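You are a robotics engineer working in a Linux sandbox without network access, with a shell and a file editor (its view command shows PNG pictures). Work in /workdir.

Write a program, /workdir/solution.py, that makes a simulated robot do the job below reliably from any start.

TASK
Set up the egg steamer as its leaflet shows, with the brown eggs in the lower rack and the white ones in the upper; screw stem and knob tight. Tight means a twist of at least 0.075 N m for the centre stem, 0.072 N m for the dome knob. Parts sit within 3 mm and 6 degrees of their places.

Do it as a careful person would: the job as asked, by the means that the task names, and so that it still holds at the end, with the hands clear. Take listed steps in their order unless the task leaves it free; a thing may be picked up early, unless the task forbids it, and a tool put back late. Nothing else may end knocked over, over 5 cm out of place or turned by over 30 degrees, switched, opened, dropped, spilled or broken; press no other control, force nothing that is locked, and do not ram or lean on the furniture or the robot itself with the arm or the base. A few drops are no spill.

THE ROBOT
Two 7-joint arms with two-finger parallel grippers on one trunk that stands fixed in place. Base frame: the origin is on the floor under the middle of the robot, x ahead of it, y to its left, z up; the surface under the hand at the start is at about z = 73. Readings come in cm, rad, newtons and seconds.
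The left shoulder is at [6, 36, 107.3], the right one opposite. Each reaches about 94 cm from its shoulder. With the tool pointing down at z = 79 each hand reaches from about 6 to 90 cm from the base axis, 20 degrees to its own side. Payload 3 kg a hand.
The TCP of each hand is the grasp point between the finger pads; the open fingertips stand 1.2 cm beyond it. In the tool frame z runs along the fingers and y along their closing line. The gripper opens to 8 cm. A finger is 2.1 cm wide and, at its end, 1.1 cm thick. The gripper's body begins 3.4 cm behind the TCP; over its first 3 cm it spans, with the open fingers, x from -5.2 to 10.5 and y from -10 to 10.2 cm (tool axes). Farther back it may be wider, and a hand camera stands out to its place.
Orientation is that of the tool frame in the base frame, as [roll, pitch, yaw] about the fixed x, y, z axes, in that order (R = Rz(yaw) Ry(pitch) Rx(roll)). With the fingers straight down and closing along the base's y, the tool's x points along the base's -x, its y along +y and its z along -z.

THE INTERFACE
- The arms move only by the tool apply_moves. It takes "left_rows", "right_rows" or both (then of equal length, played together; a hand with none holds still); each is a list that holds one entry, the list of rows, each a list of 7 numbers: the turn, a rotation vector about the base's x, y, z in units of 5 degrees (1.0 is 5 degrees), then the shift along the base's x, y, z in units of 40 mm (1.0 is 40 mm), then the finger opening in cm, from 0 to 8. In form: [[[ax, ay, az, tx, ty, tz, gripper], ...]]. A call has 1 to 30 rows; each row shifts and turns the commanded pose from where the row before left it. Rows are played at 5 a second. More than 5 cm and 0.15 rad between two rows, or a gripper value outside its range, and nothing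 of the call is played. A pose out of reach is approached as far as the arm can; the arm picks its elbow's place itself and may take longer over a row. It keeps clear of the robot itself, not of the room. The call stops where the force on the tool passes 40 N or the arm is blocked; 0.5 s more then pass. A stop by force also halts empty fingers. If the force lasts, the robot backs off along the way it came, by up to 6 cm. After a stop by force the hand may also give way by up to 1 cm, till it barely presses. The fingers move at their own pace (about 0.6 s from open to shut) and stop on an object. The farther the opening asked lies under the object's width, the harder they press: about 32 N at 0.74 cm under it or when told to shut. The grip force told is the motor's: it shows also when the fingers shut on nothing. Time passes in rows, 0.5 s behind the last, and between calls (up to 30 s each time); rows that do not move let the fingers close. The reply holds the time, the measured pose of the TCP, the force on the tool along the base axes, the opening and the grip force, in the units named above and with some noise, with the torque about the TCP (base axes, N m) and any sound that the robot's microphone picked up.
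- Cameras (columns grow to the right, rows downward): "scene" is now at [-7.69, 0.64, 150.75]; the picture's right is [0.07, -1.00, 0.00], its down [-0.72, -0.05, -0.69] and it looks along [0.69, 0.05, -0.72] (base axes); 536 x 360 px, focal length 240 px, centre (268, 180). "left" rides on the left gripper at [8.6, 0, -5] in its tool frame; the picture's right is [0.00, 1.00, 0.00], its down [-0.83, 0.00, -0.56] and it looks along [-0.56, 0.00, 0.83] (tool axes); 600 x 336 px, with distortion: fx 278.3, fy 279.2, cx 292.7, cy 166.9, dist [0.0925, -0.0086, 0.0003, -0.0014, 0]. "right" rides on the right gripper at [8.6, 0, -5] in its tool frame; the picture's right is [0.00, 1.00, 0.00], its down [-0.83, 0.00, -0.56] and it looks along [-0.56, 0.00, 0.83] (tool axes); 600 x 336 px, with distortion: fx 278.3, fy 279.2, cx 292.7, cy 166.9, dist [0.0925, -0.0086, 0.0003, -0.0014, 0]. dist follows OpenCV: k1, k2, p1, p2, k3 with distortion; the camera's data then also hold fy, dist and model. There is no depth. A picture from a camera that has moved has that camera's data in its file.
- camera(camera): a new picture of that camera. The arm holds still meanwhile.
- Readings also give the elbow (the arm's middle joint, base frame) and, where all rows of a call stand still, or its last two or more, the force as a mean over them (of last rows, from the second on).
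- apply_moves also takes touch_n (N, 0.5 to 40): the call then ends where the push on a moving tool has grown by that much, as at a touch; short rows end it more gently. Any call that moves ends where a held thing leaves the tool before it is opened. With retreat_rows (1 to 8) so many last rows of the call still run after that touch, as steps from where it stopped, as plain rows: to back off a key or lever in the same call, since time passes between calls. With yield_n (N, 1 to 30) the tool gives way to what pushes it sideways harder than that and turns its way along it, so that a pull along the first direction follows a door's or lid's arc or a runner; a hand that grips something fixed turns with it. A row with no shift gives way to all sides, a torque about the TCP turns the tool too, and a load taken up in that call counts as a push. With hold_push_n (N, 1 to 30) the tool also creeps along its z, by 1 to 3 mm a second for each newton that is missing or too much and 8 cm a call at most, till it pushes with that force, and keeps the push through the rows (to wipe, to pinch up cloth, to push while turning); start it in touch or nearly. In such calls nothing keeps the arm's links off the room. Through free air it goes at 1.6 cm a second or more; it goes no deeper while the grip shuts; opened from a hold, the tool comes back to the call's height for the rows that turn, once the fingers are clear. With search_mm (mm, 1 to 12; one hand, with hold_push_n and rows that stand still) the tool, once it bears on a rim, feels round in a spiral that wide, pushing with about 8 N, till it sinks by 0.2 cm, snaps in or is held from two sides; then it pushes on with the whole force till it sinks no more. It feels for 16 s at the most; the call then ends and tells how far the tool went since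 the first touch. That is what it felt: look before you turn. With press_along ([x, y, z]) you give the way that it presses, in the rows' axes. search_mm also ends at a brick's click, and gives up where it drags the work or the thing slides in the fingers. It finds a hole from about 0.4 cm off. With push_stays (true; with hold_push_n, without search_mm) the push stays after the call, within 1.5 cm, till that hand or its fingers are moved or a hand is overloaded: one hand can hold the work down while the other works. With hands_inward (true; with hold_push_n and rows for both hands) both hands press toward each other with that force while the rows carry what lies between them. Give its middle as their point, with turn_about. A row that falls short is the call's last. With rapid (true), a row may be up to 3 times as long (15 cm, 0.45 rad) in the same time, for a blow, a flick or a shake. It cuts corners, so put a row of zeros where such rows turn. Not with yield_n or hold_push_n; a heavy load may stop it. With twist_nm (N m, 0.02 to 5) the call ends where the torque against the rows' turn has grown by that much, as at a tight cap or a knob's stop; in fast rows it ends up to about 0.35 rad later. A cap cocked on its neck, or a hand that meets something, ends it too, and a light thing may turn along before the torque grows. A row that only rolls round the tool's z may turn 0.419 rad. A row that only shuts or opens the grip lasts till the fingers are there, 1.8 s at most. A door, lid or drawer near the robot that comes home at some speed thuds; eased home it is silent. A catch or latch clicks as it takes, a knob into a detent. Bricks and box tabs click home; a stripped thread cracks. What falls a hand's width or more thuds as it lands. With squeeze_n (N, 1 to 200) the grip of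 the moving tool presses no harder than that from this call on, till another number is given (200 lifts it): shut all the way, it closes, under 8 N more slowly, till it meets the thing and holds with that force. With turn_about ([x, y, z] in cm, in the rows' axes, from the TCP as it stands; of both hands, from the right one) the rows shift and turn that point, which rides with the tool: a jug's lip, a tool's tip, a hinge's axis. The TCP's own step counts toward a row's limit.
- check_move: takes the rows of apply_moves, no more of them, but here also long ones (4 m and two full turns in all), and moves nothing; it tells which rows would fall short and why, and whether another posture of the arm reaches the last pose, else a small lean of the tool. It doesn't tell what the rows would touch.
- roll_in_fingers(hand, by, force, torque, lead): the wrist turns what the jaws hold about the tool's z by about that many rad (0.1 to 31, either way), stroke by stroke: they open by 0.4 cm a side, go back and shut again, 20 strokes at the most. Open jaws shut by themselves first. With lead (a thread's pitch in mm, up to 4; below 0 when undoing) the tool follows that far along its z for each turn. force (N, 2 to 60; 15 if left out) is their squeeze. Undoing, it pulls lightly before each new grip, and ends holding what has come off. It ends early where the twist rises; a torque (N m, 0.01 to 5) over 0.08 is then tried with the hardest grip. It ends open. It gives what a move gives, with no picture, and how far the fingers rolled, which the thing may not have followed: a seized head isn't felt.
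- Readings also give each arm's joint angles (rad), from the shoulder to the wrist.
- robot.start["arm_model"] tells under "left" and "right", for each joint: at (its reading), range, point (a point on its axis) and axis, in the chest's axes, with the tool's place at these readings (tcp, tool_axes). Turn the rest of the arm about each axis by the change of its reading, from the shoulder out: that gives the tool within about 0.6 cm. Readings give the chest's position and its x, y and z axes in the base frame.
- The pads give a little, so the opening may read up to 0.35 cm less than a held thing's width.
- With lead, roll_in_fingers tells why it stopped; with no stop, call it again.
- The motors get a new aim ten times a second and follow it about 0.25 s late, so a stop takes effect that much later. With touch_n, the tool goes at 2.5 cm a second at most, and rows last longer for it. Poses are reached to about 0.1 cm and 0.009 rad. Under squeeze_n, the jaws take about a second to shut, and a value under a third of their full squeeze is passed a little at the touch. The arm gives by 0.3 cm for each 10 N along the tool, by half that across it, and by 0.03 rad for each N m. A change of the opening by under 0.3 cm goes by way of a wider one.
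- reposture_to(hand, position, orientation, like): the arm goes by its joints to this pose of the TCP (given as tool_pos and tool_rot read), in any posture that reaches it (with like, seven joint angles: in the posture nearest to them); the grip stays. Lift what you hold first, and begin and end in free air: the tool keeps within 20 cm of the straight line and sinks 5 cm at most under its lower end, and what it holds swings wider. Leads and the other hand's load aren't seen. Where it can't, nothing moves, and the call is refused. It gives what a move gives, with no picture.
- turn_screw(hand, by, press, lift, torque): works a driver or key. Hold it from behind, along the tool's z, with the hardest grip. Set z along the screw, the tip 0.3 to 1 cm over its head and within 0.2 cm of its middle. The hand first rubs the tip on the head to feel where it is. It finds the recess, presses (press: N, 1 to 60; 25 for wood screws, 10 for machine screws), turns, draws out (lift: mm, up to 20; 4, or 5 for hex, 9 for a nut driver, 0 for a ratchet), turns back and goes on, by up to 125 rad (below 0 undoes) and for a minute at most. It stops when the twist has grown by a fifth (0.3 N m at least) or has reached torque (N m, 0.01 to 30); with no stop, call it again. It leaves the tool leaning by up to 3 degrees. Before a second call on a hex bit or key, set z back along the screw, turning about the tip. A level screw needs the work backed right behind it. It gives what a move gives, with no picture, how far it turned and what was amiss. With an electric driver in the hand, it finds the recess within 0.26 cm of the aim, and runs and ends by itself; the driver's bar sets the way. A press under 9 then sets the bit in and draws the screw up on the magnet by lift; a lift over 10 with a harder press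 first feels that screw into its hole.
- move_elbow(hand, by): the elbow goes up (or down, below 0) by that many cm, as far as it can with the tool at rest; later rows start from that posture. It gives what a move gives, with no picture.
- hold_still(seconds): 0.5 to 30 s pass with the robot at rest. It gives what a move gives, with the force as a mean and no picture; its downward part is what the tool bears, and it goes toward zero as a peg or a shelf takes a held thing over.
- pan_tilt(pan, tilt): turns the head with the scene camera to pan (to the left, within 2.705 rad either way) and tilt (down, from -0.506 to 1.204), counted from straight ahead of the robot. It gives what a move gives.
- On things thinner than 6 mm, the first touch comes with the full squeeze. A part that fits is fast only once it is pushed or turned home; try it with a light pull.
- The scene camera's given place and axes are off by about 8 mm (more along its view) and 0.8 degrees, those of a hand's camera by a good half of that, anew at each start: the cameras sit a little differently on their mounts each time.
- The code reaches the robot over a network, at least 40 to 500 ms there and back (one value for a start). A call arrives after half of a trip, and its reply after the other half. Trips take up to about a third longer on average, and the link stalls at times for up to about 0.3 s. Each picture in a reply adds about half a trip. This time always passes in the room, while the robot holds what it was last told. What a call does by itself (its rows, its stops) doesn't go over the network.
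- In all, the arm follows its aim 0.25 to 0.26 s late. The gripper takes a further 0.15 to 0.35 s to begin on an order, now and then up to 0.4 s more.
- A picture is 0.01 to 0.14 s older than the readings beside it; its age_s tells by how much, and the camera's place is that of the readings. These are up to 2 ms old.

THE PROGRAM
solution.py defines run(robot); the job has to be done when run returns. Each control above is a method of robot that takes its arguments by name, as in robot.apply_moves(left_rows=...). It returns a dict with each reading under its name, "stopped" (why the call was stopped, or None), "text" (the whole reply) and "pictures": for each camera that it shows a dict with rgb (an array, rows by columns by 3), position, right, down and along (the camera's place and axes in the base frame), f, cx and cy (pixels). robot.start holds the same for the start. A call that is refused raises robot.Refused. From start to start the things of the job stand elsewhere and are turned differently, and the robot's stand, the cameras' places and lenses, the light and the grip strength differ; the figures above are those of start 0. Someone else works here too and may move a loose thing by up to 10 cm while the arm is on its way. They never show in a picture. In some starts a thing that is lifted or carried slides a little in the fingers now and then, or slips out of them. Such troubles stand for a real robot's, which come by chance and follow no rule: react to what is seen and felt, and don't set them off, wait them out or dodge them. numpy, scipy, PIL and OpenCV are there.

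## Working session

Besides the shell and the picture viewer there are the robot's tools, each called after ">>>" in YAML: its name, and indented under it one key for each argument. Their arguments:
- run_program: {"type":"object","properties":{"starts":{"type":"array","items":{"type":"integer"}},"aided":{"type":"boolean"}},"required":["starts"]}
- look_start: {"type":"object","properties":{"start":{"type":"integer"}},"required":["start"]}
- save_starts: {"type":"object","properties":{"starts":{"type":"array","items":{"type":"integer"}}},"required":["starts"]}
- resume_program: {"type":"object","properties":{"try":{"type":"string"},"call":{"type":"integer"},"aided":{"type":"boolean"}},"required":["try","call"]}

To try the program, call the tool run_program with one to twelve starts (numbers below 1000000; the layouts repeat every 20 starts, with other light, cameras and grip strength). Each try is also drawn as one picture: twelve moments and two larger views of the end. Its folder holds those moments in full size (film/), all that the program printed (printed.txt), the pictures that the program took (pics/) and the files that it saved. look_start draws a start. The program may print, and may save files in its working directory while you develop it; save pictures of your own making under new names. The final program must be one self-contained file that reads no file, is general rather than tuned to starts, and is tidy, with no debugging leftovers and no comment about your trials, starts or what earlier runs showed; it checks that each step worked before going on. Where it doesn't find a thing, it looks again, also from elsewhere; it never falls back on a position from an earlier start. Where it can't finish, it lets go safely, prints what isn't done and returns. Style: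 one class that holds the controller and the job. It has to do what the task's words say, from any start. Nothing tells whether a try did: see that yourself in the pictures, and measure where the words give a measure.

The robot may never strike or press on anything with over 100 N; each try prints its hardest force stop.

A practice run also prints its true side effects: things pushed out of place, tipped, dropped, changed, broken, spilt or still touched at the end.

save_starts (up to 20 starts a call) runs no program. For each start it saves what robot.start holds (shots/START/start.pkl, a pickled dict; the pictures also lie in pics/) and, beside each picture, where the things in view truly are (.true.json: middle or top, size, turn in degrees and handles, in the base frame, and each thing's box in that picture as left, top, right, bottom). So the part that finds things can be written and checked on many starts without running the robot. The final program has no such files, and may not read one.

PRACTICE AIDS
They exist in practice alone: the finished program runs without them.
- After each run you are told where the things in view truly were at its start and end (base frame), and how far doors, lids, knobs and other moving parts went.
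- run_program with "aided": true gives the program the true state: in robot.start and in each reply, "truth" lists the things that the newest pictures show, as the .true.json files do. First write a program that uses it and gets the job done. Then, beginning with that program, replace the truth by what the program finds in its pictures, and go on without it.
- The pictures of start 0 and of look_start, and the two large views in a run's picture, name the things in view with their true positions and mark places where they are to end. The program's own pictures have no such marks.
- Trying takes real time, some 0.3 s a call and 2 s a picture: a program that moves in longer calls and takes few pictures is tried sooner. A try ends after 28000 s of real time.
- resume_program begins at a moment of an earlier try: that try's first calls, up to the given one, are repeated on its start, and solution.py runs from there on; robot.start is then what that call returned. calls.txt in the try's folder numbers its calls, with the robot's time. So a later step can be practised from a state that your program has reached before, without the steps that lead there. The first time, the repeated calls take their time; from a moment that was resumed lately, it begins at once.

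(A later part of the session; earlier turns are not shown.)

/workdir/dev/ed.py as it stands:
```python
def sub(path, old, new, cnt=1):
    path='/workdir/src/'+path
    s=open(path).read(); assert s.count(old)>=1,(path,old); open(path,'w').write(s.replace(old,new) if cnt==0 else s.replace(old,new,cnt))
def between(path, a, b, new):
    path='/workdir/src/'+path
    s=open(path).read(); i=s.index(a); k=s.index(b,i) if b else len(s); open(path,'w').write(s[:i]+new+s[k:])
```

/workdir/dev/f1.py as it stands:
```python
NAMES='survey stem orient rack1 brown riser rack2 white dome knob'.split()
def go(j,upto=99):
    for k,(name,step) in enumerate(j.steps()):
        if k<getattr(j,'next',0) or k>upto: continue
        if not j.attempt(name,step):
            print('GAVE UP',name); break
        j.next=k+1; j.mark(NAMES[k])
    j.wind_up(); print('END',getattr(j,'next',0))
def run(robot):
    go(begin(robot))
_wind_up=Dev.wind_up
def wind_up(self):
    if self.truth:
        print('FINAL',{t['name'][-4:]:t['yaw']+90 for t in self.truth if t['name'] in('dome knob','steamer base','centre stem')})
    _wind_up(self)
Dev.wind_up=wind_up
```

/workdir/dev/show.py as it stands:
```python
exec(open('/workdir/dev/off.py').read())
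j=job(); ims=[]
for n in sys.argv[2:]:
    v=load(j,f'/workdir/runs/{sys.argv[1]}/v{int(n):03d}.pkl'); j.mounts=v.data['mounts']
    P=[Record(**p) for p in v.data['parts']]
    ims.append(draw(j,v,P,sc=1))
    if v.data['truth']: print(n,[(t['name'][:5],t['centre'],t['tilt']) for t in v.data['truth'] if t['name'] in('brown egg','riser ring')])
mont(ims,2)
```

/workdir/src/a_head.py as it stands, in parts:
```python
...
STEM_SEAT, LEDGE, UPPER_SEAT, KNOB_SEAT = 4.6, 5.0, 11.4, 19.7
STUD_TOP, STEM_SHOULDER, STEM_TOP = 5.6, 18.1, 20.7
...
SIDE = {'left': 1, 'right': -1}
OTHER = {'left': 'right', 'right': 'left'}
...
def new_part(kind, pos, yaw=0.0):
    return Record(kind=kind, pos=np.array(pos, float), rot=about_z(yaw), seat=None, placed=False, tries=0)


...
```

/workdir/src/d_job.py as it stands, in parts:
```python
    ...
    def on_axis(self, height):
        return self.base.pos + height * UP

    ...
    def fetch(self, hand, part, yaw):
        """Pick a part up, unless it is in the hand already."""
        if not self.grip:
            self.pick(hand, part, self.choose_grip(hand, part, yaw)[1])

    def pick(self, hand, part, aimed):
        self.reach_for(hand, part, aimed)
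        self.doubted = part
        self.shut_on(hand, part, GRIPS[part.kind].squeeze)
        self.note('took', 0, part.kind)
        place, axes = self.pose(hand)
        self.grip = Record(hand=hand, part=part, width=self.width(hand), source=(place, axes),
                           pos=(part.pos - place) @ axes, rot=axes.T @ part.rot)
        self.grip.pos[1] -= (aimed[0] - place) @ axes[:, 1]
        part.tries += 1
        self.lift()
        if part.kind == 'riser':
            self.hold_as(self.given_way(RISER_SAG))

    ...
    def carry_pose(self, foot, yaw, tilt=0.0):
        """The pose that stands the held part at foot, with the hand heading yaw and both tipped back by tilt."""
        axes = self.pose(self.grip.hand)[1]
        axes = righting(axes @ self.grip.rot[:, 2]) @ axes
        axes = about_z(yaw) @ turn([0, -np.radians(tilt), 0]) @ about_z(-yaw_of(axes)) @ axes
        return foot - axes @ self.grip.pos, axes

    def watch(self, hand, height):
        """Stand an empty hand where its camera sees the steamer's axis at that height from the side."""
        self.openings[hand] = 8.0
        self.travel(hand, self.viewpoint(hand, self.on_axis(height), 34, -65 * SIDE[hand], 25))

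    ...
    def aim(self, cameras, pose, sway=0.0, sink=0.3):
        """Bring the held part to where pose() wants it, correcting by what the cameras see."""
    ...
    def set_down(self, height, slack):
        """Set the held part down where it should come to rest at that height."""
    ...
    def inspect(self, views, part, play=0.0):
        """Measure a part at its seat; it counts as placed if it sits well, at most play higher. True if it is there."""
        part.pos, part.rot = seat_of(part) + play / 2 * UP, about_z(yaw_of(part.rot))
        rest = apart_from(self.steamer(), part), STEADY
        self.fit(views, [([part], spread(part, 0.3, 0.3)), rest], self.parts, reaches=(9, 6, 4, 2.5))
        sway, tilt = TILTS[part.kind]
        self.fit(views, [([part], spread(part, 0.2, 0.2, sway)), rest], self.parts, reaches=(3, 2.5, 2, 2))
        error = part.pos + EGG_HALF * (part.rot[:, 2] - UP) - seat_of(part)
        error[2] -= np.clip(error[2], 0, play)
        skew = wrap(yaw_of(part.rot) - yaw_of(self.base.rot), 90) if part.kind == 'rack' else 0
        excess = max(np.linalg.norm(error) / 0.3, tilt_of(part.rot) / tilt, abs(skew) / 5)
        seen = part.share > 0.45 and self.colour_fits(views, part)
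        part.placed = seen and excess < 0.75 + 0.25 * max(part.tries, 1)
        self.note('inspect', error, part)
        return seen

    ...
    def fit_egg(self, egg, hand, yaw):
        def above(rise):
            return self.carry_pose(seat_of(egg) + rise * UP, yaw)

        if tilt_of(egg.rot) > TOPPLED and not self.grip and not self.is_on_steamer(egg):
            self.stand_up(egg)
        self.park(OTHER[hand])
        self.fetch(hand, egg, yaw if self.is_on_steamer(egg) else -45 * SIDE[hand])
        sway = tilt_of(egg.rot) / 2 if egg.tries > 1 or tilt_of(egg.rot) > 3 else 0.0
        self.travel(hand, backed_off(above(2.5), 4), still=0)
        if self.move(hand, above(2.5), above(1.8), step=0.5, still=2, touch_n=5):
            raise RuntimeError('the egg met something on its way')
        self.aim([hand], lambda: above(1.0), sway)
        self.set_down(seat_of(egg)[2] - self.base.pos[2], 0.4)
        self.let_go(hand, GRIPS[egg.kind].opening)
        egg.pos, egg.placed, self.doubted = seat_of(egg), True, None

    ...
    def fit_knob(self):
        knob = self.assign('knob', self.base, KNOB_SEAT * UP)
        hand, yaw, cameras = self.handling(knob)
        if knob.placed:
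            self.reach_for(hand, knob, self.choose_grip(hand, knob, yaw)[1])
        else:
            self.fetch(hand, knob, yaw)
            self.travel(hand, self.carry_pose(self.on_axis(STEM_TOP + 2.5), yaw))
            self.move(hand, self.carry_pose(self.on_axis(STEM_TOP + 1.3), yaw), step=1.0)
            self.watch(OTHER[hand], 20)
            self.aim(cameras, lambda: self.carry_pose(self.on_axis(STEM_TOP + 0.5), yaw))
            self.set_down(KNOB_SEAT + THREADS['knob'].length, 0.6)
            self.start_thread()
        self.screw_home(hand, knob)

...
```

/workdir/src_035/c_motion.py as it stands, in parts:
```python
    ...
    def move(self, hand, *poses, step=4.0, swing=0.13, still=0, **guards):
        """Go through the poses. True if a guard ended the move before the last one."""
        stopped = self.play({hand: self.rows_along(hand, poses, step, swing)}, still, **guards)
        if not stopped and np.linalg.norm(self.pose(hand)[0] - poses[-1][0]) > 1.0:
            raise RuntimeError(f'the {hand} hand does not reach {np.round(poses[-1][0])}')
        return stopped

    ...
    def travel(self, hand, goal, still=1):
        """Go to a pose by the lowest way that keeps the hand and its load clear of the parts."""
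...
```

>>> run_program:
  starts: [48,49,50,51]
  aided: true

```text
start 48: the program ran to its end; ended at 1011 s after 548 calls; force stops 0; side effects: none; picture: runs/046_start48/film.png
truly, at the start (base frame, cm): steamer base middle [69.0, 4.5, 77.0], turned -90.0 degrees; egg rack middle [72.4, -28.3, 77.4], turned -90.0 degrees; brown egg middle [53.5, -8.9, 77.4], turned -90.0 degrees; brown egg middle [60.5, -8.9, 77.4], turned -90.0 degrees; brown egg middle [67.5, -8.9, 77.4], turned -90.0 degrees; brown egg middle [74.5, -8.9, 77.4], turned -90.0 degrees; egg rack middle [55.6, -28.3, 77.4], turned -90.0 degrees; white egg middle [53.5, -15.7, 77.4], turned -90.0 degrees; white egg middle [60.5, -15.7, 77.4], turned -90.0 degrees; white egg middle [67.5, -15.7, 77.4], turned -90.0 degrees; white egg middle [74.5, -15.7, 77.4], turned -90.0 degrees; riser ring middle [72.6, 36.0, 77.7], turned -90.0 degrees; steamer dome middle [55.4, 36.0, 78.3], turned -90.0 degrees; centre stem middle [70.0, 19.5, 82.5], turned -90.0 degrees; dome knob middle [59.0, 19.5, 75.2], turned -90.0 degrees; stem holder middle [70.0, 19.5, 75.6], turned -90.0 degrees
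truly, at the end (base frame, cm): steamer base middle [69.0, 4.5, 77.0], turned -90.0 degrees; egg rack middle [69.0, 4.5, 88.8], turned -91.0 degrees; brown egg middle [72.0, 7.5, 80.9], turned -160.0 degrees; brown egg middle [66.0, 7.6, 80.9], turned -94.0 degrees; brown egg middle [72.0, 1.5, 80.9], turned -57.0 degrees; brown egg middle [65.9, 1.5, 80.9], turned -117.0 degrees; egg rack middle [69.0, 4.5, 82.4], turned -91.0 degrees; white egg middle [72.0, 7.5, 87.3], turned -160.0 degrees; white egg middle [66.0, 7.5, 87.3], turned -88.0 degrees; white egg middle [71.9, 1.5, 87.3], turned -22.0 degrees; white egg middle [65.9, 1.6, 87.3], turned -92.0 degrees; riser ring middle [68.9, 4.5, 82.7], turned -61.0 degrees; steamer dome middle [68.9, 4.5, 89.7], turned -90.0 degrees; dome knob middle [69.0, 4.5, 94.9], turned -131.0 degrees; mill top nut middle [75.0, -51.3, 73.8], turned -90.0 degrees; pepper mill head middle [79.5, -45.2, 74.7], turned -90.0 degrees
Setback at "screw the knob tight": the knob comes to rest +0.6 cm off
Setback at "screw the knob tight": the knob comes to rest +0.7 cm off
FINAL {'base': 0.0, 'stem': 0.0, 'knob': -41.0}
END 10

start 49: the program ran to its end; ended at 1049 s after 549 calls; force stops 0; side effects: none; picture: runs/046_start49/film.png
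truly, at the start (base frame, cm): steamer base middle [69.0, 4.5, 77.0], turned -90.0 degrees; egg rack middle [72.4, -28.3, 77.4], turned -90.0 degrees; brown egg middle [53.5, -8.9, 77.4], turned -90.0 degrees; brown egg middle [60.5, -8.9, 77.4], turned -90.0 degrees; brown egg middle [67.5, -8.9, 77.4], turned -90.0 degrees; brown egg middle [74.5, -8.9, 77.4], turned -90.0 degrees; egg rack middle [55.6, -28.3, 77.4], turned -90.0 degrees; white egg middle [53.5, -15.7, 77.4], turned -90.0 degrees; white egg middle [60.5, -15.7, 77.4], turned -90.0 degrees; white egg middle [67.5, -15.7, 77.4], turned -90.0 degrees; white egg middle [74.5, -15.7, 77.4], turned -90.0 degrees; riser ring middle [72.6, 36.0, 77.7], turned -90.0 degrees; steamer dome middle [55.4, 36.0, 78.3], turned -90.0 degrees; centre stem middle [70.0, 19.5, 82.5], turned -90.0 degrees; dome knob middle [59.0, 19.5, 75.2], turned -90.0 degrees; stem holder middle [70.0, 19.5, 75.6], turned -90.0 degrees
truly, at the end (base frame, cm): steamer base middle [69.0, 4.5, 77.0], turned -90.0 degrees; egg rack middle [68.9, 4.5, 88.8], turned -89.0 degrees; brown egg middle [72.0, 7.5, 80.9], turned -158.0 degrees; brown egg middle [65.9, 7.6, 80.9], turned -93.0 degrees; brown egg middle [71.9, 1.5, 80.9], turned -55.0 degrees; brown egg middle [65.9, 1.6, 80.9], turned -125.0 degrees; egg rack middle [68.9, 4.5, 82.4], turned -91.0 degrees; white egg middle [71.9, 7.5, 87.3], turned -154.0 degrees; white egg middle [65.9, 7.5, 87.3], turned -85.0 degrees; white egg middle [72.0, 1.6, 87.3], turned -14.0 degrees; white egg middle [66.0, 1.5, 87.3], turned -95.0 degrees; riser ring middle [68.9, 4.5, 82.7], turned -61.0 degrees; steamer dome middle [68.9, 4.5, 89.7], turned -90.0 degrees; dome knob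 middle [69.0, 4.5, 94.9], turned -151.0 degrees; mill top nut middle [75.0, -51.3, 73.8], turned -90.0 degrees; pepper mill head middle [79.5, -45.2, 74.7], turned -90.0 degrees
Setback at "put the white eggs in": the white does not sit well
Setback at "put the white eggs in": the white does not sit well
Setback at "put the dome on": the dome is not where it was
FINAL {'base': 0.0, 'knob': -61.0}
END 10

start 50: the program ran to its end; ended at 982 s after 511 calls; force stops 0; side effects: none; picture: runs/046_start50/film.png
truly, at the start (base frame, cm): steamer base middle [69.0, 4.5, 77.0], turned -90.0 degrees; egg rack middle [72.4, -28.3, 77.4], turned -90.0 degrees; brown egg middle [53.5, -8.9, 77.4], turned -90.0 degrees; brown egg middle [60.5, -8.9, 77.4], turned -90.0 degrees; brown egg middle [67.5, -8.9, 77.4], turned -90.0 degrees; brown egg middle [74.5, -8.9, 77.4], turned -90.0 degrees; egg rack middle [55.6, -28.3, 77.4], turned -90.0 degrees; white egg middle [53.5, -15.7, 77.4], turned -90.0 degrees; white egg middle [60.5, -15.7, 77.4], turned -90.0 degrees; white egg middle [67.5, -15.7, 77.4], turned -90.0 degrees; white egg middle [74.5, -15.7, 77.4], turned -90.0 degrees; riser ring middle [72.6, 36.0, 77.7], turned -90.0 degrees; steamer dome middle [55.4, 36.0, 78.3], turned -90.0 degrees; centre stem middle [70.0, 19.5, 82.5], turned -90.0 degrees; dome knob middle [59.0, 19.5, 75.2], turned -90.0 degrees; pulp egg holder middle [64.0, -12.3, 75.1], turned -90.0 degrees
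truly, at the end (base frame, cm): steamer base middle [69.0, 4.5, 77.0], turned -90.0 degrees; egg rack middle [69.0, 4.5, 88.8], turned -91.0 degrees; brown egg middle [72.1, 7.5, 80.9], turned -154.0 degrees; brown egg middle [66.1, 7.6, 80.9], turned -88.0 degrees; brown egg middle [72.0, 1.5, 80.9], turned -53.0 degrees; brown egg middle [66.0, 1.7, 80.9], turned -125.0 degrees; egg rack middle [69.1, 4.6, 82.4], turned -91.0 degrees; white egg middle [72.0, 7.5, 87.3], turned -154.0 degrees; white egg middle [66.0, 7.6, 87.3], turned -95.0 degrees; white egg middle [71.9, 1.5, 87.3], turned -16.0 degrees; white egg middle [65.9, 1.6, 87.3], turned -87.0 degrees; riser ring middle [69.1, 4.5, 82.7], turned -62.0 degrees; steamer dome middle [69.1, 4.6, 89.7], turned -90.0 degrees; dome knob middle [69.0, 4.5, 94.9], turned -134.0 degrees; mill top nut middle [75.0, -51.3, 73.8], turned -90.0 degrees; pepper mill head middle [79.5, -45.2, 74.7], turned -90.0 degrees
FINAL {'base': 0.0, 'stem': 0.0, 'knob': -44.0}
END 10

start 51: the program ran to its end; ended at 922 s after 499 calls; force stops 0; side effects: none; picture: runs/046_start51/film.png
truly, at the start (base frame, cm): steamer base middle [69.0, 4.5, 77.0], turned -90.0 degrees; egg rack middle [72.4, -28.3, 77.4], turned -90.0 degrees; brown egg middle [53.5, -8.9, 77.4], turned -90.0 degrees; brown egg middle [60.5, -8.9, 77.4], turned -90.0 degrees; brown egg middle [67.5, -8.9, 77.4], turned -90.0 degrees; brown egg middle [74.5, -8.9, 77.4], turned -90.0 degrees; egg rack middle [55.6, -28.3, 77.4], turned -90.0 degrees; white egg middle [53.5, -15.7, 77.4], turned -90.0 degrees; white egg middle [60.5, -15.7, 77.4], turned -90.0 degrees; white egg middle [67.5, -15.7, 77.4], turned -90.0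 degrees; white egg middle [74.5, -15.7, 77.4], turned -90.0 degrees; riser ring middle [72.6, 36.0, 77.7], turned -90.0 degrees; steamer dome middle [55.4, 36.0, 78.3], turned -90.0 degrees; centre stem middle [70.0, 19.5, 82.5], turned -90.0 degrees; dome knob middle [59.0, 19.5, 75.2], turned -90.0 degrees; pulp egg holder middle [64.0, -12.3, 75.1], turned -90.0 degrees
truly, at the end (base frame, cm): steamer base middle [69.0, 4.5, 77.0], turned -90.0 degrees; egg rack middle [69.0, 4.5, 88.8], turned -92.0 degrees; brown egg middle [72.1, 7.4, 80.9], turned -160.0 degrees; brown egg middle [66.0, 7.5, 80.9], turned -94.0 degrees; brown egg middle [71.9, 1.4, 80.9], turned -55.0 degrees; brown egg middle [65.9, 1.5, 80.9], turned -117.0 degrees; egg rack middle [69.0, 4.5, 82.4], turned -91.0 degrees; white egg middle [72.1, 7.4, 87.3], turned -161.0 degrees; white egg middle [66.1, 7.5, 87.3], turned -92.0 degrees; white egg middle [71.9, 1.4, 87.3], turned -23.0 degrees; white egg middle [65.9, 1.6, 87.3], turned -92.0 degrees; riser ring middle [69.1, 4.5, 82.7], turned -59.0 degrees; steamer dome middle [69.1, 4.4, 89.7], turned -90.0 degrees; dome knob middle [69.0, 4.5, 94.9], turned -136.0 degrees; mill top nut middle [75.0, -51.3, 73.8], turned -90.0 degrees; pepper mill head middle [79.5, -45.2, 74.7], turned -90.0 degrees
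FINAL {'base': 0.0, 'stem': 0.0, 'knob': -46.0}
END 10
```

```bash
cd /workdir; cp -r src src_046
sh() { sed 's/ | base.*//' | cut -c1-170; }
echo '## 48';  sed -n '/=== dome/,/pull/p' runs/046_start48/log.txt | sh; echo '## 49'; grep 'inspect white\|Setback\|inspect brown' runs/046_start49/log.txt | sh; for s in 48 49 50 51; do echo "# $s"; grep -B1 -A1 'least' runs/046_start$s/log.txt | awk '{$1="";$2="";$3=""; print}' | sed 's/p \[[^]]*, \([0-9.]*\)\]/z \1/' | cut -c1-90; grep 'inspect stem' runs/046_start$s/log.txt | sh; done
```

```text
## 48
=== dome done at call 409 t 777.5 cpu 118 q [0.7, 0.6, -0.4, 1.5, 0.2, 1.1, -0.2] [0.4, -0.0, -0.1, 2.1, 0.4, 0.8, -1.0]
[411 v75 t783] there knob d [0.09, 0.05, -0.01] tilt 0.0 yaw 0 sh 0.51/74 err[-0.0, -0.1, 0.1] T(tilt 0 yaw 0 foot 74.2)
[415 v75 t790] took 0.0 knob  p [58.92, 19.43, 75.81] yaw -30 F [0.1, 0.8, -0.1] Mz -0.02 w 3.12 21.8
[421 v77 t797] load knob d [-0.33, 0.19, 0.32] tilt 0.1 yaw 0 sh 0.82/50 err[-0.3, 0.1, 0.4] T(tilt 0 yaw 0 foot 96.1)
[424 v79 t801] load knob d [-0.01, 0.0, -0.0] tilt 0.1 yaw -0 sh 0.76/50 err[-0.3, 0.1, 0.4] T(tilt 0 yaw 0 foot 95.2)
[428 v79 t808] lower 19.7 True h 20.96 p [69.25, 4.32, 96.51] yaw -30 F [0.1, -0.5, 0.2] Mz -0.03 w 3.12 21.7
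[429 v79 t810] press 0.0 0 h 20.94 p [69.29, 4.34, 96.5] yaw -30 F [-0.7, -0.9, 4.5] Mz 0.01 w 3.12 22.4
[430 v79 t813] press 0.0 0 h 20.94 p [69.28, 4.37, 96.5] yaw -30 F [-0.7, -0.6, 4.7] Mz -0.01 w 3.12 22.0
[431 v79 t815] press 0.0 0 h 20.94 p [69.3, 4.34, 96.5] yaw -30 F [-0.4, 0.8, 3.1] Mz -0.01 w 3.12 21.9
Setback at "screw the knob tight": the knob comes to rest +0.6 cm off
=== setback431 done at call 431 t 815.4 cpu 122 q [0.7, 0.6, -0.3, 1.5, 0.2, 1.1, -0.2] [0.4, -0.0, -0.1, 2.1, 0.4, 0.8, -1.1]
[439 v82 t822] load knob d [-0.03, 0.01, 0.02] tilt 0.2 yaw 0 sh 0.90/50 err[-0.3, 0.2, 0.4] T(tilt 0 yaw 0 foot 96.2)
[443 v82 t829] lower 19.7 True h 20.97 p [69.3, 4.45, 96.51] yaw -30 F [-0.1, 0.2, 0.1] Mz 0.01 w 3.12 22.2
[444 v82 t832] press 0.0 0 h 20.96 p [69.34, 4.44, 96.5] yaw -30 F [-0.6, 0.4, 2.9] Mz 0.05 w 3.12 21.5
[445 v82 t835] press 0.0 0 h 20.96 p [69.35, 4.43, 96.5] yaw -30 F [-0.1, 0.2, 3.7] Mz -0.02 w 3.12 22.3
[446 v82 t837] press 0.0 0 h 20.96 p [69.32, 4.42, 96.5] yaw -30 F [-0.5, 0.2, 4.5] Mz -0.01 w 3.12 22.3
Setback at "screw the knob tight": the knob comes to rest +0.7 cm off
=== setback446 done at call 446 t 837.3 cpu 124 q [0.7, 0.6, -0.3, 1.5, 0.2, 1.1, -0.2] [0.4, -0.0, -0.1, 2.1, 0.4, 0.8, -1.1]
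[454 v85 t844] load knob d [0.02, 0.02, 0.0] tilt 0.4 yaw 0 sh 0.81/52 err[-0.2, 0.2, 0.4] T(tilt 0 yaw 0 foot 95.9)
[458 v85 t851] lower 19.7 True h 20.94 p [69.12, 4.28, 96.48] yaw -30 F [-1.4, 0.6, 0.1] Mz 0.01 w 3.12 21.5
[459 v85 t853] press 0.0 0 h 20.85 p [69.08, 4.35, 96.39] yaw -30 F [-0.5, 0.7, 3.2] Mz -0.01 w 3.12 21.7
[462 v85 t859] first 0.0 0 h 20.49 p [69.03, 4.46, 96.03] yaw -217 F [-1.1, 3.4, 1.2] Mz -0.01 w 3.15 6.2
[464 v85 t863] pull 20.493 0 h 20.49 p [69.04, 4.48, 96.03] yaw -217 F [-0.2, 0.6, -0.6] Mz -0.02 w 3.09 21.3
## 49
[223 v38 t412] inspect brown True [0.02, -0.02, 0.15] tilt 1.4 yaw -36 sh 0.95/211 err[-0.1, -0.0, 0.1] T(tilt 0 yaw -36 foot 78.1)
[223 v38 t412] inspect brown True [0.02, -0.08, 0.12] tilt 1.5 yaw -1 sh 0.93/203 err[-0.1, -0.0, 0.1] T(tilt 0 yaw -1 foot 78.1)
[223 v38 t412] inspect brown True [-0.04, -0.05, 0.07] tilt 2.8 yaw -65 sh 0.98/125 err[-0.1, -0.0, 0.1] T(tilt 1 yaw -67 foot 78.1)
[223 v38 t412] inspect brown True [-0.05, 0.02, 0.13] tilt 0.4 yaw 35 sh 0.89/152 err[-0.1, 0.0, 0.1] T(tilt 0 yaw 35 foot 78.1)
[375 v66 t700] inspect white True [-0.15, 0.0, 0.04] tilt 1.3 yaw -65 sh 0.81/127 err[-0.0, -0.1, 0.1] T(tilt 2 yaw -64 foot 84.4)
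[375 v66 t700] inspect white False [-0.04, -0.21, 0.1] tilt 5.0 yaw 4 sh 0.76/205 err[0.0, -0.1, 0.1] T(tilt 2 yaw 5 foot 84.5)
Setback at "put the white eggs in": the white does not sit well
[382 v69 t721] inspect white True [-0.03, -0.11, 0.11] tilt 2.9 yaw 4 sh 0.86/171 err[0.0, 0.0, 0.1] T(tilt 2 yaw 5 foot 84.5)
[389 v72 t738] inspect white True [-0.09, -0.07, -0.0] tilt 1.8 yaw -64 sh 0.83/125 err[-0.0, -0.1, 0.0] T(tilt 2 yaw -64 foot 84.4)
[389 v72 t738] inspect white False [0.02, -0.15, 0.07] tilt 4.6 yaw 4 sh 0.81/201 err[0.0, -0.1, 0.1] T(tilt 2 yaw 5 foot 84.5)
Setback at "put the white eggs in": the white does not sit well
[396 v75 t757] inspect white True [0.02, -0.09, 0.1] tilt 2.3 yaw 4 sh 0.85/172 err[0.1, 0.0, 0.2] T(tilt 2 yaw 5 foot 84.5)
[403 v78 t773] inspect white True [-0.07, -0.05, -0.0] tilt 0.7 yaw -64 sh 0.87/128 err[-0.0, -0.0, 0.1] T(tilt 2 yaw -64 foot 84.4)
[403 v78 t773] inspect white True [0.01, -0.12, 0.06] tilt 2.3 yaw 4 sh 0.80/199 err[0.0, -0.1, 0.1] T(tilt 2 yaw 5 foot 84.5)
[403 v78 t773] inspect white True [0.01, 0.01, 0.11] tilt 2.3 yaw -4 sh 0.83/210 err[-0.0, 0.0, 0.1] T(tilt 1 yaw -5 foot 84.5)
[403 v78 t773] inspect white True [-0.06, 0.02, 0.07] tilt 2.8 yaw 76 sh 0.85/152 err[-0.0, -0.0, 0.0] T(tilt 1 yaw 75 foot 84.5)
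Setback at "put the dome on": the dome is not where it was
# 48
   stroke 240.602 True z 92.09 yaw -18 F [-0.7, -1.3, 0.0] Mz -0.01 w 1.3 12.5
   least 0.0 True z 92.08 yaw 25 F [-0.6, 0.3, 0.7] Mz -0.08 w 1.28 22.5
   most 0.0 0 z 92.06 yaw -2 F [1.1, -0.1, 5.8] Mz 0.05 w 1.29 21.7
  
   stroke 241.003 True z 95.65 yaw -40 F [1.6, 0.5, 0.1] Mz -0.03 w 3.14 4.4
   least 0.0 True z 95.6 yaw 10 F [-0.5, -0.4, 0.6] Mz -0.01 w 3.16 16.7
   most 0.0 0 z 95.57 yaw 50 F [1.6, 0.4, 0.5] Mz -0.1 w 3.01 16.4
[103 v21 t189] inspect stem True [-0.01, 0.05, -0.02] tilt 0.2 yaw -0 sh 0.88/214 err[0.0, 0.0, -0.0] T(tilt 0 yaw 0 foot 78.8)
# 49
   stroke 240.488 True z 92.07 yaw -27 F [-0.2, -0.1, -0.1] Mz 0.06 w 1.31 11.7
   least 0.0 True z 92.03 yaw 18 F [-0.5, -0.6, 1.3] Mz -0.05 w 1.26 28.7
   most 0.0 0 z 92.06 yaw 51 F [-1.8, 0.2, 5.6] Mz 0.03 w 1.26 28.9
  
   stroke 240.602 True z 95.51 yaw -48 F [0.0, -2.6, 1.1] Mz 0.01 w 3.15 7.5
   least 0.0 True z 95.5 yaw 61 F [0.6, -0.1, 0.8] Mz -0.07 w 3.01 16.2
   most 0.0 0 z 95.53 yaw 29 F [0.7, 0.4, 0.8] Mz -0.16 w 3.01 16.5
[107 v21 t191] inspect stem True [-0.02, 0.03, 0.01] tilt 0.1 yaw -0 sh 0.75/208 err[-0.0, 0.1, -0.0] T(tilt 0 yaw 0 foot 78.8)
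# 50
   stroke 240.488 True z 92.16 yaw -30 F [-0.3, -0.4, 0.6] Mz 0.02 w 1.31 11.1
   least 0.0 True z 92.14 yaw 26 F [1.1, -0.6, 0.8] Mz -0.08 w 1.27 27.0
   most 0.0 0 z 92.08 yaw -1 F [-2.4, 1.8, 6.2] Mz 0.09 w 1.28 26.9
  
   stroke 240.373 True z 95.71 yaw -29 F [-0.5, 1.0, -0.3] Mz -0.04 w 3.15 7.7
   least 0.0 True z 95.67 yaw 15 F [0.1, 0.2, 0.8] Mz -0.05 w 3.12 16.1
   most 0.0 0 z 95.56 yaw 47 F [0.5, 0.4, 0.3] Mz -0.1 w 3.02 17.8
[105 v21 t191] inspect stem True [-0.03, 0.02, 0.02] tilt 0.2 yaw -0 sh 0.86/210 err[-0.0, 0.0, 0.1] T(tilt 0 yaw 0 foot 78.8)
# 51
   stroke 240.201 True z 92.16 yaw -18 F [-1.6, -0.3, 0.5] Mz 0.0 w 1.32 13.1
   least 0.0 True z 92.12 yaw 24 F [0.4, 0.3, 0.0] Mz -0.07 w 1.26 22.4
   most 0.0 0 z 92.05 yaw -3 F [-2.2, 1.1, 6.2] Mz 0.05 w 1.28 23.0
  
   stroke 240.488 True z 95.69 yaw -35 F [1.1, 0.8, 0.3] Mz 0.0 w 3.13 3.9
   least 0.0 True z 95.46 yaw 21 F [-0.9, 0.5, -0.6] Mz 0.01 w 3.16 18.2
   most 0.0 0 z 95.53 yaw -11 F [0.5, 0.4, 0.6] Mz -0.13 w 3.14 17.9
[103 v21 t183] inspect stem True [-0.08, 0.05, 0.05] tilt 0.1 yaw -0 sh 0.90/213 err[0.0, 0.1, 0.1] T(tilt 0 yaw 0 foot 78.8)
```

```bash
cd /workdir; python dev/show.py 046_start48 76 77 78 79 >/dev/null; cp dev/v.png dev/v1.png; python dev/show.py 046_start49 64 65 66 67 > /dev/null; cp dev/v.png dev/v2.png
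```

```text
(no output)
```

View /workdir/dev/v1.png

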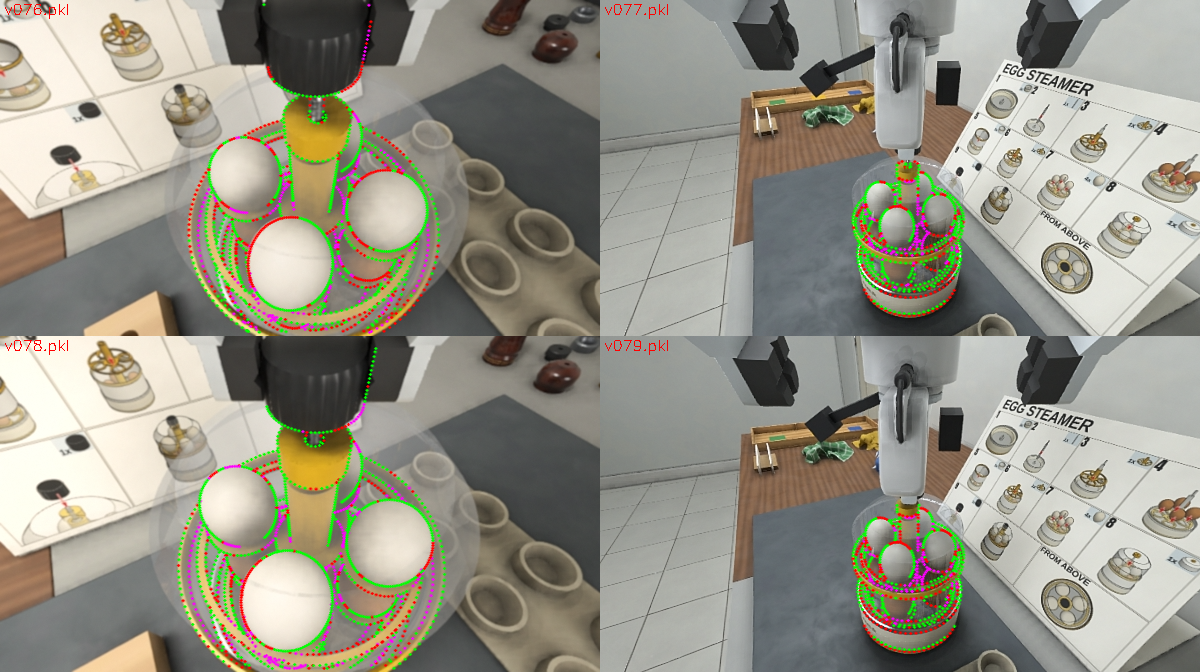

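View /workdir/dev/v2.png

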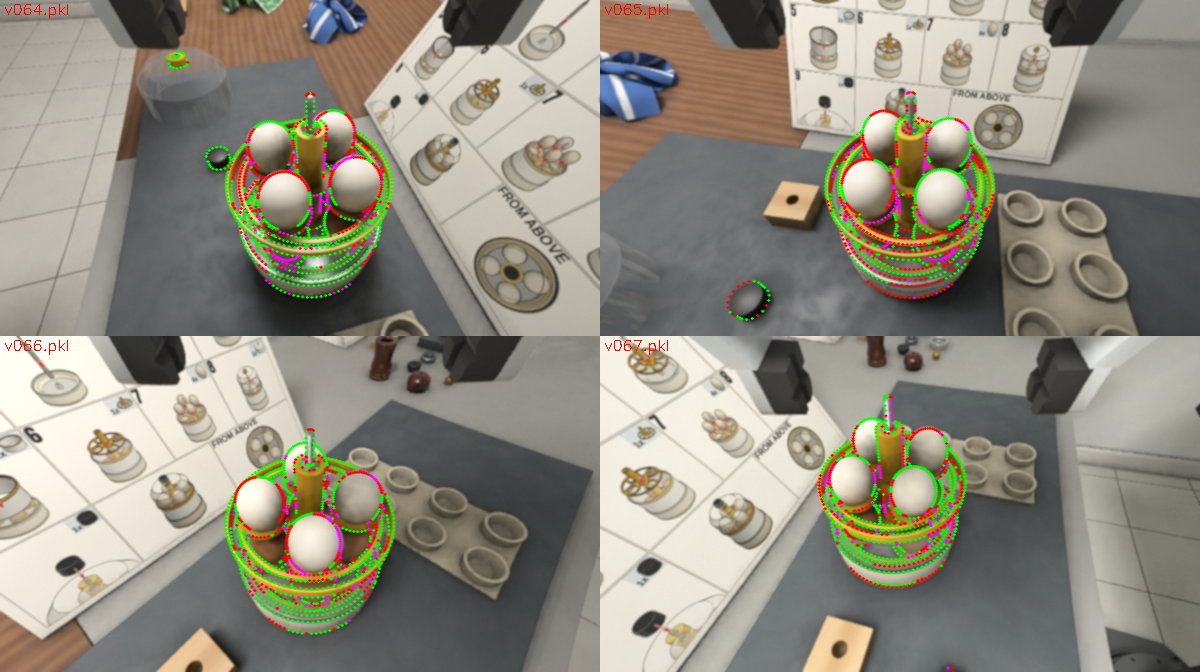

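```bash
cd /workdir; python - <<'E'
exec(open('dev/ed.py').read())
between('d_job.py','''            self.fetch(hand, knob, yaw)
''','''            self.set_down(KNOB_SEAT''','''            self.fetch(hand, knob, yaw)
            yaw = -100 * SIDE[hand]  # lets the other camera see between the fingers
            self.travel(hand, self.carry_pose(self.on_axis(STEM_TOP + 2.5), yaw))
            self.move(hand, self.carry_pose(self.on_axis(STEM_TOP + 1.3), yaw), step=1.0)
            self.watch(OTHER[hand], 20)
            self.aim(cameras, lambda: self.carry_pose(self.on_axis(STEM_TOP + 0.5), yaw))
''')
sub('d_job.py','''        part.placed = seen and excess < 0.75 + 0.25 * max(part.tries, 1)
''','''        # The limits widen with each new grip and each passed look, so that noise can't keep the job going round.
        part.placed = seen and excess < 0.75 + 0.25 * max(part.grips + part.passes, 1)
        part.passes += part.placed
''')
sub('d_job.py','part.tries += 1','part.grips += 1')
sub('d_job.py','egg.tries > 1','egg.grips > 1')
sub('a_head.py','seat=None, placed=False, tries=0)','seat=None, placed=False, grips=0, passes=0)')
E
sed -i 's/part\.tries/part.grips/g' dev/f3.py; grep -n 'tries' src/*.py; dev/mk.sh dev/f1.py
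```

```text
src/d_job.py:633:        for tries in range(MOST_TRIES):
src/d_job.py:635:                if tries:
1518 solution.py
```

>>> run_program:
  starts: [52,53,54,55,56,57]
  aided: true

```text
start 52: the program ran to its end; ended at 1085 s after 528 calls; force stops 0; side effects: none; picture: runs/047_start52/film.png
truly, at the start (base frame, cm): steamer base middle [69.0, 4.5, 77.0], turned -90.0 degrees; egg rack middle [72.4, -28.3, 77.4], turned -90.0 degrees; brown egg middle [53.5, -8.9, 77.4], turned -90.0 degrees; brown egg middle [60.5, -8.9, 77.4], turned -90.0 degrees; brown egg middle [67.5, -8.9, 77.4], turned -90.0 degrees; brown egg middle [74.5, -8.9, 77.4], turned -90.0 degrees; egg rack middle [55.6, -28.3, 77.4], turned -90.0 degrees; white egg middle [53.5, -15.7, 77.4], turned -90.0 degrees; white egg middle [60.5, -15.7, 77.4], turned -90.0 degrees; white egg middle [67.5, -15.7, 77.4], turned -90.0 degrees; white egg middle [74.5, -15.7, 77.4], turned -90.0 degrees; riser ring middle [72.6, 36.0, 77.7], turned -90.0 degrees; steamer dome middle [55.4, 36.0, 78.3], turned -90.0 degrees; centre stem middle [70.0, 19.5, 82.5], turned -90.0 degrees; dome knob middle [59.0, 19.5, 75.2], turned -90.0 degrees; pulp egg holder middle [64.0, -12.3, 75.1], turned -90.0 degrees
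truly, at the end (base frame, cm): steamer base middle [69.0, 4.5, 77.0], turned -90.0 degrees; egg rack middle [69.0, 4.6, 88.8], turned -90.0 degrees; brown egg middle [72.0, 7.4, 80.9], turned -160.0 degrees; brown egg middle [66.0, 7.5, 80.9], turned -91.0 degrees; brown egg middle [71.9, 1.4, 80.9], turned -55.0 degrees; brown egg middle [65.9, 1.6, 80.9], turned -118.0 degrees; egg rack middle [68.9, 4.5, 82.4], turned -91.0 degrees; white egg middle [71.9, 7.6, 87.3], turned -159.0 degrees; white egg middle [66.0, 7.5, 87.3], turned -89.0 degrees; white egg middle [71.9, 1.6, 87.3], turned -21.0 degrees; white egg middle [65.9, 1.6, 87.3], turned -91.0 degrees; riser ring middle [69.0, 4.5, 82.7], turned -63.0 degrees; steamer dome middle [69.0, 4.5, 89.7], turned -90.0 degrees; dome knob middle [69.0, 4.5, 94.9], turned 154.0 degrees; mill top nut middle [75.0, -51.3, 73.8], turned -90.0 degrees; pepper mill head middle [79.5, -45.2, 74.7], turned -90.0 degrees
Setback at "put the white eggs in": the white does not sit well
Setback at "put the white eggs in": the white does not sit well
FINAL {'base': 0.0, 'stem': 0.0, 'knob': 244.0}
END 10

start 53: the program ran to its end; ended at 942 s after 521 calls; force stops 0; side effects: none; picture: runs/047_start53/film.png
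truly, at the start (base frame, cm): steamer base middle [69.0, 4.5, 77.0], turned -90.0 degrees; egg rack middle [72.4, -28.3, 77.4], turned -90.0 degrees; brown egg middle [53.5, -8.9, 77.4], turned -90.0 degrees; brown egg middle [60.5, -8.9, 77.4], turned -90.0 degrees; brown egg middle [67.5, -8.9, 77.4], turned -90.0 degrees; brown egg middle [74.5, -8.9, 77.4], turned -90.0 degrees; egg rack middle [55.6, -28.3, 77.4], turned -90.0 degrees; white egg middle [53.5, -15.7, 77.4], turned -90.0 degrees; white egg middle [60.5, -15.7, 77.4], turned -90.0 degrees; white egg middle [67.5, -15.7, 77.4], turned -90.0 degrees; white egg middle [74.5, -15.7, 77.4], turned -90.0 degrees; riser ring middle [72.6, 36.0, 77.7], turned -90.0 degrees; steamer dome middle [55.4, 36.0, 78.3], turned -90.0 degrees; centre stem middle [70.0, 19.5, 82.5], turned -90.0 degrees; dome knob middle [59.0, 19.5, 75.2], turned -90.0 degrees; stem holder middle [70.0, 19.5, 75.6], turned -90.0 degrees
truly, at the end (base frame, cm): steamer base middle [69.0, 4.5, 77.0], turned -90.0 degrees; egg rack middle [69.0, 4.5, 88.8], turned -90.0 degrees; brown egg middle [72.1, 7.4, 80.9], turned -154.0 degrees; brown egg middle [66.1, 7.5, 80.9], turned -94.0 degrees; brown egg middle [72.0, 1.4, 80.9], turned -54.0 degrees; brown egg middle [66.0, 1.5, 80.9], turned -117.0 degrees; egg rack middle [69.0, 4.4, 82.4], turned -91.0 degrees; white egg middle [72.0, 7.5, 87.3], turned -153.0 degrees; white egg middle [66.0, 7.5, 87.3], turned -86.0 degrees; white egg middle [72.0, 1.5, 87.3], turned -15.0 degrees; white egg middle [66.0, 1.5, 87.3], turned -86.0 degrees; riser ring middle [69.0, 4.6, 82.7], turned -62.0 degrees; steamer dome middle [69.1, 4.6, 89.7], turned -90.0 degrees; dome knob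 middle [69.0, 4.5, 94.9], turned 55.0 degrees; mill top nut middle [75.0, -51.3, 73.8], turned -90.0 degrees; pepper mill head middle [79.5, -45.2, 74.7], turned -90.0 degrees
Setback at "screw the knob tight": the thread of the knob has not taken
FINAL {'base': 0.0, 'stem': 0.0, 'knob': 145.0}
END 10

start 54: the program ran to its end; ended at 1061 s after 518 calls; force stops 0; side effects: none; picture: runs/047_start54/film.png
truly, at the start (base frame, cm): steamer base middle [69.0, 4.5, 77.0], turned -90.0 degrees; egg rack middle [72.4, -28.3, 77.4], turned -90.0 degrees; brown egg middle [53.5, -8.9, 77.4], turned -90.0 degrees; brown egg middle [60.5, -8.9, 77.4], turned -90.0 degrees; brown egg middle [67.5, -8.9, 77.4], turned -90.0 degrees; brown egg middle [74.5, -8.9, 77.4], turned -90.0 degrees; egg rack middle [55.6, -28.3, 77.4], turned -90.0 degrees; white egg middle [53.5, -15.7, 77.4], turned -90.0 degrees; white egg middle [60.5, -15.7, 77.4], turned -90.0 degrees; white egg middle [67.5, -15.7, 77.4], turned -90.0 degrees; white egg middle [74.5, -15.7, 77.4], turned -90.0 degrees; riser ring middle [72.6, 36.0, 77.7], turned -90.0 degrees; steamer dome middle [55.4, 36.0, 78.3], turned -90.0 degrees; centre stem middle [70.0, 19.5, 82.5], turned -90.0 degrees; dome knob middle [59.0, 19.5, 75.2], turned -90.0 degrees; stem holder middle [70.0, 19.5, 75.6], turned -90.0 degrees
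truly, at the end (base frame, cm): steamer base middle [69.0, 4.5, 77.0], turned -90.0 degrees; egg rack middle [68.9, 4.5, 88.8], turned -91.0 degrees; brown egg middle [71.9, 7.5, 80.9], turned -156.0 degrees; brown egg middle [65.9, 7.5, 80.9], turned -93.0 degrees; brown egg middle [72.0, 1.5, 80.9], turned -56.0 degrees; brown egg middle [65.9, 1.5, 80.9], turned -126.0 degrees; egg rack middle [68.9, 4.5, 82.4], turned -90.0 degrees; white egg middle [72.0, 7.4, 87.3], turned -155.0 degrees; white egg middle [66.0, 7.6, 87.3], turned -95.0 degrees; white egg middle [71.8, 1.5, 87.3], turned -16.0 degrees; white egg middle [65.8, 1.6, 87.3], turned -87.0 degrees; riser ring middle [69.0, 4.5, 82.7], turned -63.0 degrees; steamer dome middle [69.1, 4.5, 89.7], turned -91.0 degrees; dome knob middle [69.0, 4.5, 94.9], turned 154.0 degrees; mill top nut middle [75.0, -51.3, 73.8], turned -90.0 degrees; pepper mill head middle [79.5, -45.2, 74.7], turned -90.0 degrees
   ! 469 apply_moves ['stopped in row 1 (left hand): the held thing left the tool; the commanded pose is now the measured one']
Setback at "screw the knob tight": stopped in row 1 (left hand): the held thing left the tool; the commanded pose is now the measured one
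FINAL {'base': 0.0, 'stem': 0.0, 'knob': 244.0}
END 10

start 55: the program ran to its end; ended at 1063 s after 522 calls; force stops 0; side effects: none; picture: runs/047_start55/film.png
truly, at the start (base frame, cm): steamer base middle [69.1, 3.4, 77.0], turned -90.0 degrees; egg rack middle [72.6, -29.4, 77.4], turned -90.0 degrees; brown egg middle [53.6, -10.1, 77.4], turned -90.0 degrees; brown egg middle [60.6, -10.0, 77.4], turned -90.0 degrees; brown egg middle [67.6, -10.0, 77.4], turned -90.0 degrees; brown egg middle [74.6, -10.0, 77.4], turned -90.0 degrees; egg rack middle [55.8, -29.5, 77.4], turned -90.0 degrees; white egg middle [53.6, -16.9, 77.4], turned -90.0 degrees; white egg middle [60.6, -16.8, 77.4], turned -90.0 degrees; white egg middle [67.6, -16.8, 77.4], turned -90.0 degrees; white egg middle [74.6, -16.8, 77.4], turned -90.0 degrees; riser ring middle [72.6, 34.9, 77.7], turned -90.0 degrees; steamer dome middle [55.4, 34.8, 78.3], turned -90.0 degrees; centre stem middle [70.0, 18.4, 82.5], turned -90.0 degrees; dome knob middle [59.0, 18.4, 75.2], turned -90.0 degrees; stem holder middle [70.0, 18.4, 75.6], turned -90.0 degrees
truly, at the end (base frame, cm): steamer base middle [69.1, 3.4, 77.0], turned -90.0 degrees; egg rack middle [69.1, 3.4, 88.8], turned -90.0 degrees; brown egg middle [72.2, 6.3, 80.9], turned -155.0 degrees; brown egg middle [66.2, 6.4, 80.9], turned -94.0 degrees; brown egg middle [72.0, 0.3, 80.9], turned -53.0 degrees; brown egg middle [66.0, 0.4, 80.9], turned -125.0 degrees; egg rack middle [69.1, 3.3, 82.4], turned -92.0 degrees; white egg middle [72.1, 6.4, 87.3], turned -153.0 degrees; white egg middle [66.1, 6.4, 87.3], turned -93.0 degrees; white egg middle [72.1, 0.4, 87.3], turned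 -16.0 degrees; white egg middle [66.1, 0.4, 87.3], turned -86.0 degrees; riser ring middle [69.2, 3.4, 82.7], turned -61.0 degrees; steamer dome middle [69.2, 3.4, 89.7], turned -90.0 degrees; dome knob middle [69.1, 3.4, 94.9], turned 153.0 degrees; mill top nut middle [75.0, -51.3, 73.8], turned -90.0 degrees; pepper mill head middle [79.5, -45.2, 74.7], turned -90.0 degrees
FINAL {'base': 0.0, 'stem': 0.0, 'knob': 243.0}
END 10

start 56: the program ran to its end; ended at 907 s after 498 calls; force stops 0; side effects: none; picture: runs/047_start56/film.png
truly, at the start (base frame, cm): steamer base middle [69.0, 4.5, 77.0], turned -90.0 degrees; egg rack middle [72.4, -28.3, 77.4], turned -90.0 degrees; brown egg middle [53.5, -8.9, 77.4], turned -90.0 degrees; brown egg middle [60.5, -8.9, 77.4], turned -90.0 degrees; brown egg middle [67.5, -8.9, 77.4], turned -90.0 degrees; brown egg middle [74.5, -8.9, 77.4], turned -90.0 degrees; egg rack middle [55.6, -28.3, 77.4], turned -90.0 degrees; white egg middle [53.5, -15.7, 77.4], turned -90.0 degrees; white egg middle [60.5, -15.7, 77.4], turned -90.0 degrees; white egg middle [67.5, -15.7, 77.4], turned -90.0 degrees; white egg middle [74.5, -15.7, 77.4], turned -90.0 degrees; riser ring middle [72.6, 36.0, 77.7], turned -90.0 degrees; steamer dome middle [55.4, 36.0, 78.3], turned -90.0 degrees; centre stem middle [70.0, 19.5, 82.5], turned -90.0 degrees; dome knob middle [59.0, 19.5, 75.2], turned -90.0 degrees; stem holder middle [70.0, 19.5, 75.6], turned -90.0 degrees
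truly, at the end (base frame, cm): steamer base middle [69.0, 4.5, 77.0], turned -90.0 degrees; egg rack middle [69.0, 4.5, 88.8], turned -89.0 degrees; brown egg middle [72.0, 7.4, 80.9], turned -155.0 degrees; brown egg middle [66.0, 7.6, 80.9], turned -90.0 degrees; brown egg middle [71.9, 1.3, 80.9], turned -55.0 degrees; brown egg middle [65.8, 1.6, 80.9], turned -117.0 degrees; egg rack middle [68.9, 4.5, 82.4], turned -92.0 degrees; white egg middle [71.9, 7.6, 87.3], turned -158.0 degrees; white egg middle [65.9, 7.5, 87.3], turned -87.0 degrees; white egg middle [72.0, 1.6, 87.3], turned -21.0 degrees; white egg middle [66.0, 1.5, 87.3], turned -90.0 degrees; riser ring middle [69.0, 4.5, 82.7], turned -62.0 degrees; steamer dome middle [69.1, 4.4, 89.7], turned -91.0 degrees; dome knob middle [69.0, 4.5, 94.9], turned 156.0 degrees; mill top nut middle [75.0, -51.3, 73.8], turned -90.0 degrees; pepper mill head middle [79.5, -45.2, 74.7], turned -90.0 degrees
FINAL {'base': 0.0, 'stem': 0.0, 'knob': 246.0}
END 10

start 57: the program ran to its end; ended at 1072 s after 498 calls; force stops 0; side effects: none; picture: runs/047_start57/film.png
truly, at the start (base frame, cm): steamer base middle [69.0, 4.5, 77.0], turned -90.0 degrees; egg rack middle [72.4, -28.3, 77.4], turned -90.0 degrees; brown egg middle [53.5, -8.9, 77.4], turned -90.0 degrees; brown egg middle [60.5, -8.9, 77.4], turned -90.0 degrees; brown egg middle [67.5, -8.9, 77.4], turned -90.0 degrees; brown egg middle [74.5, -8.9, 77.4], turned -90.0 degrees; egg rack middle [55.6, -28.3, 77.4], turned -90.0 degrees; white egg middle [53.5, -15.7, 77.4], turned -90.0 degrees; white egg middle [60.5, -15.7, 77.4], turned -90.0 degrees; white egg middle [67.5, -15.7, 77.4], turned -90.0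 degrees; white egg middle [74.5, -15.7, 77.4], turned -90.0 degrees; riser ring middle [72.6, 36.0, 77.7], turned -90.0 degrees; steamer dome middle [55.4, 36.0, 78.3], turned -90.0 degrees; centre stem middle [70.0, 19.5, 82.5], turned -90.0 degrees; dome knob middle [59.0, 19.5, 75.2], turned -90.0 degrees; pulp egg holder middle [64.0, -12.3, 75.1], turned -90.0 degrees
truly, at the end (base frame, cm): steamer base middle [69.0, 4.5, 77.0], turned -90.0 degrees; egg rack middle [69.0, 4.6, 88.8], turned -90.0 degrees; brown egg middle [72.1, 7.5, 80.9], turned -155.0 degrees; brown egg middle [66.1, 7.6, 80.9], turned -94.0 degrees; brown egg middle [72.0, 1.5, 80.9], turned -55.0 degrees; brown egg middle [66.0, 1.6, 80.9], turned -117.0 degrees; egg rack middle [69.0, 4.5, 82.4], turned -91.0 degrees; white egg middle [72.0, 7.6, 87.3], turned -153.0 degrees; white egg middle [66.0, 7.5, 87.3], turned -86.0 degrees; white egg middle [72.0, 1.6, 87.3], turned -16.0 degrees; white egg middle [66.0, 1.6, 87.3], turned -90.0 degrees; riser ring middle [69.0, 4.6, 82.7], turned -60.0 degrees; steamer dome middle [69.0, 4.5, 89.7], turned -90.0 degrees; dome knob middle [69.0, 4.5, 94.9], turned 163.0 degrees; mill top nut middle [75.0, -51.3, 73.8], turned -90.0 degrees; pepper mill head middle [79.5, -45.2, 74.7], turned -90.0 degrees
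FINAL {'base': 0.0, 'stem': -5.0, 'knob': 253.0}
END 10
```

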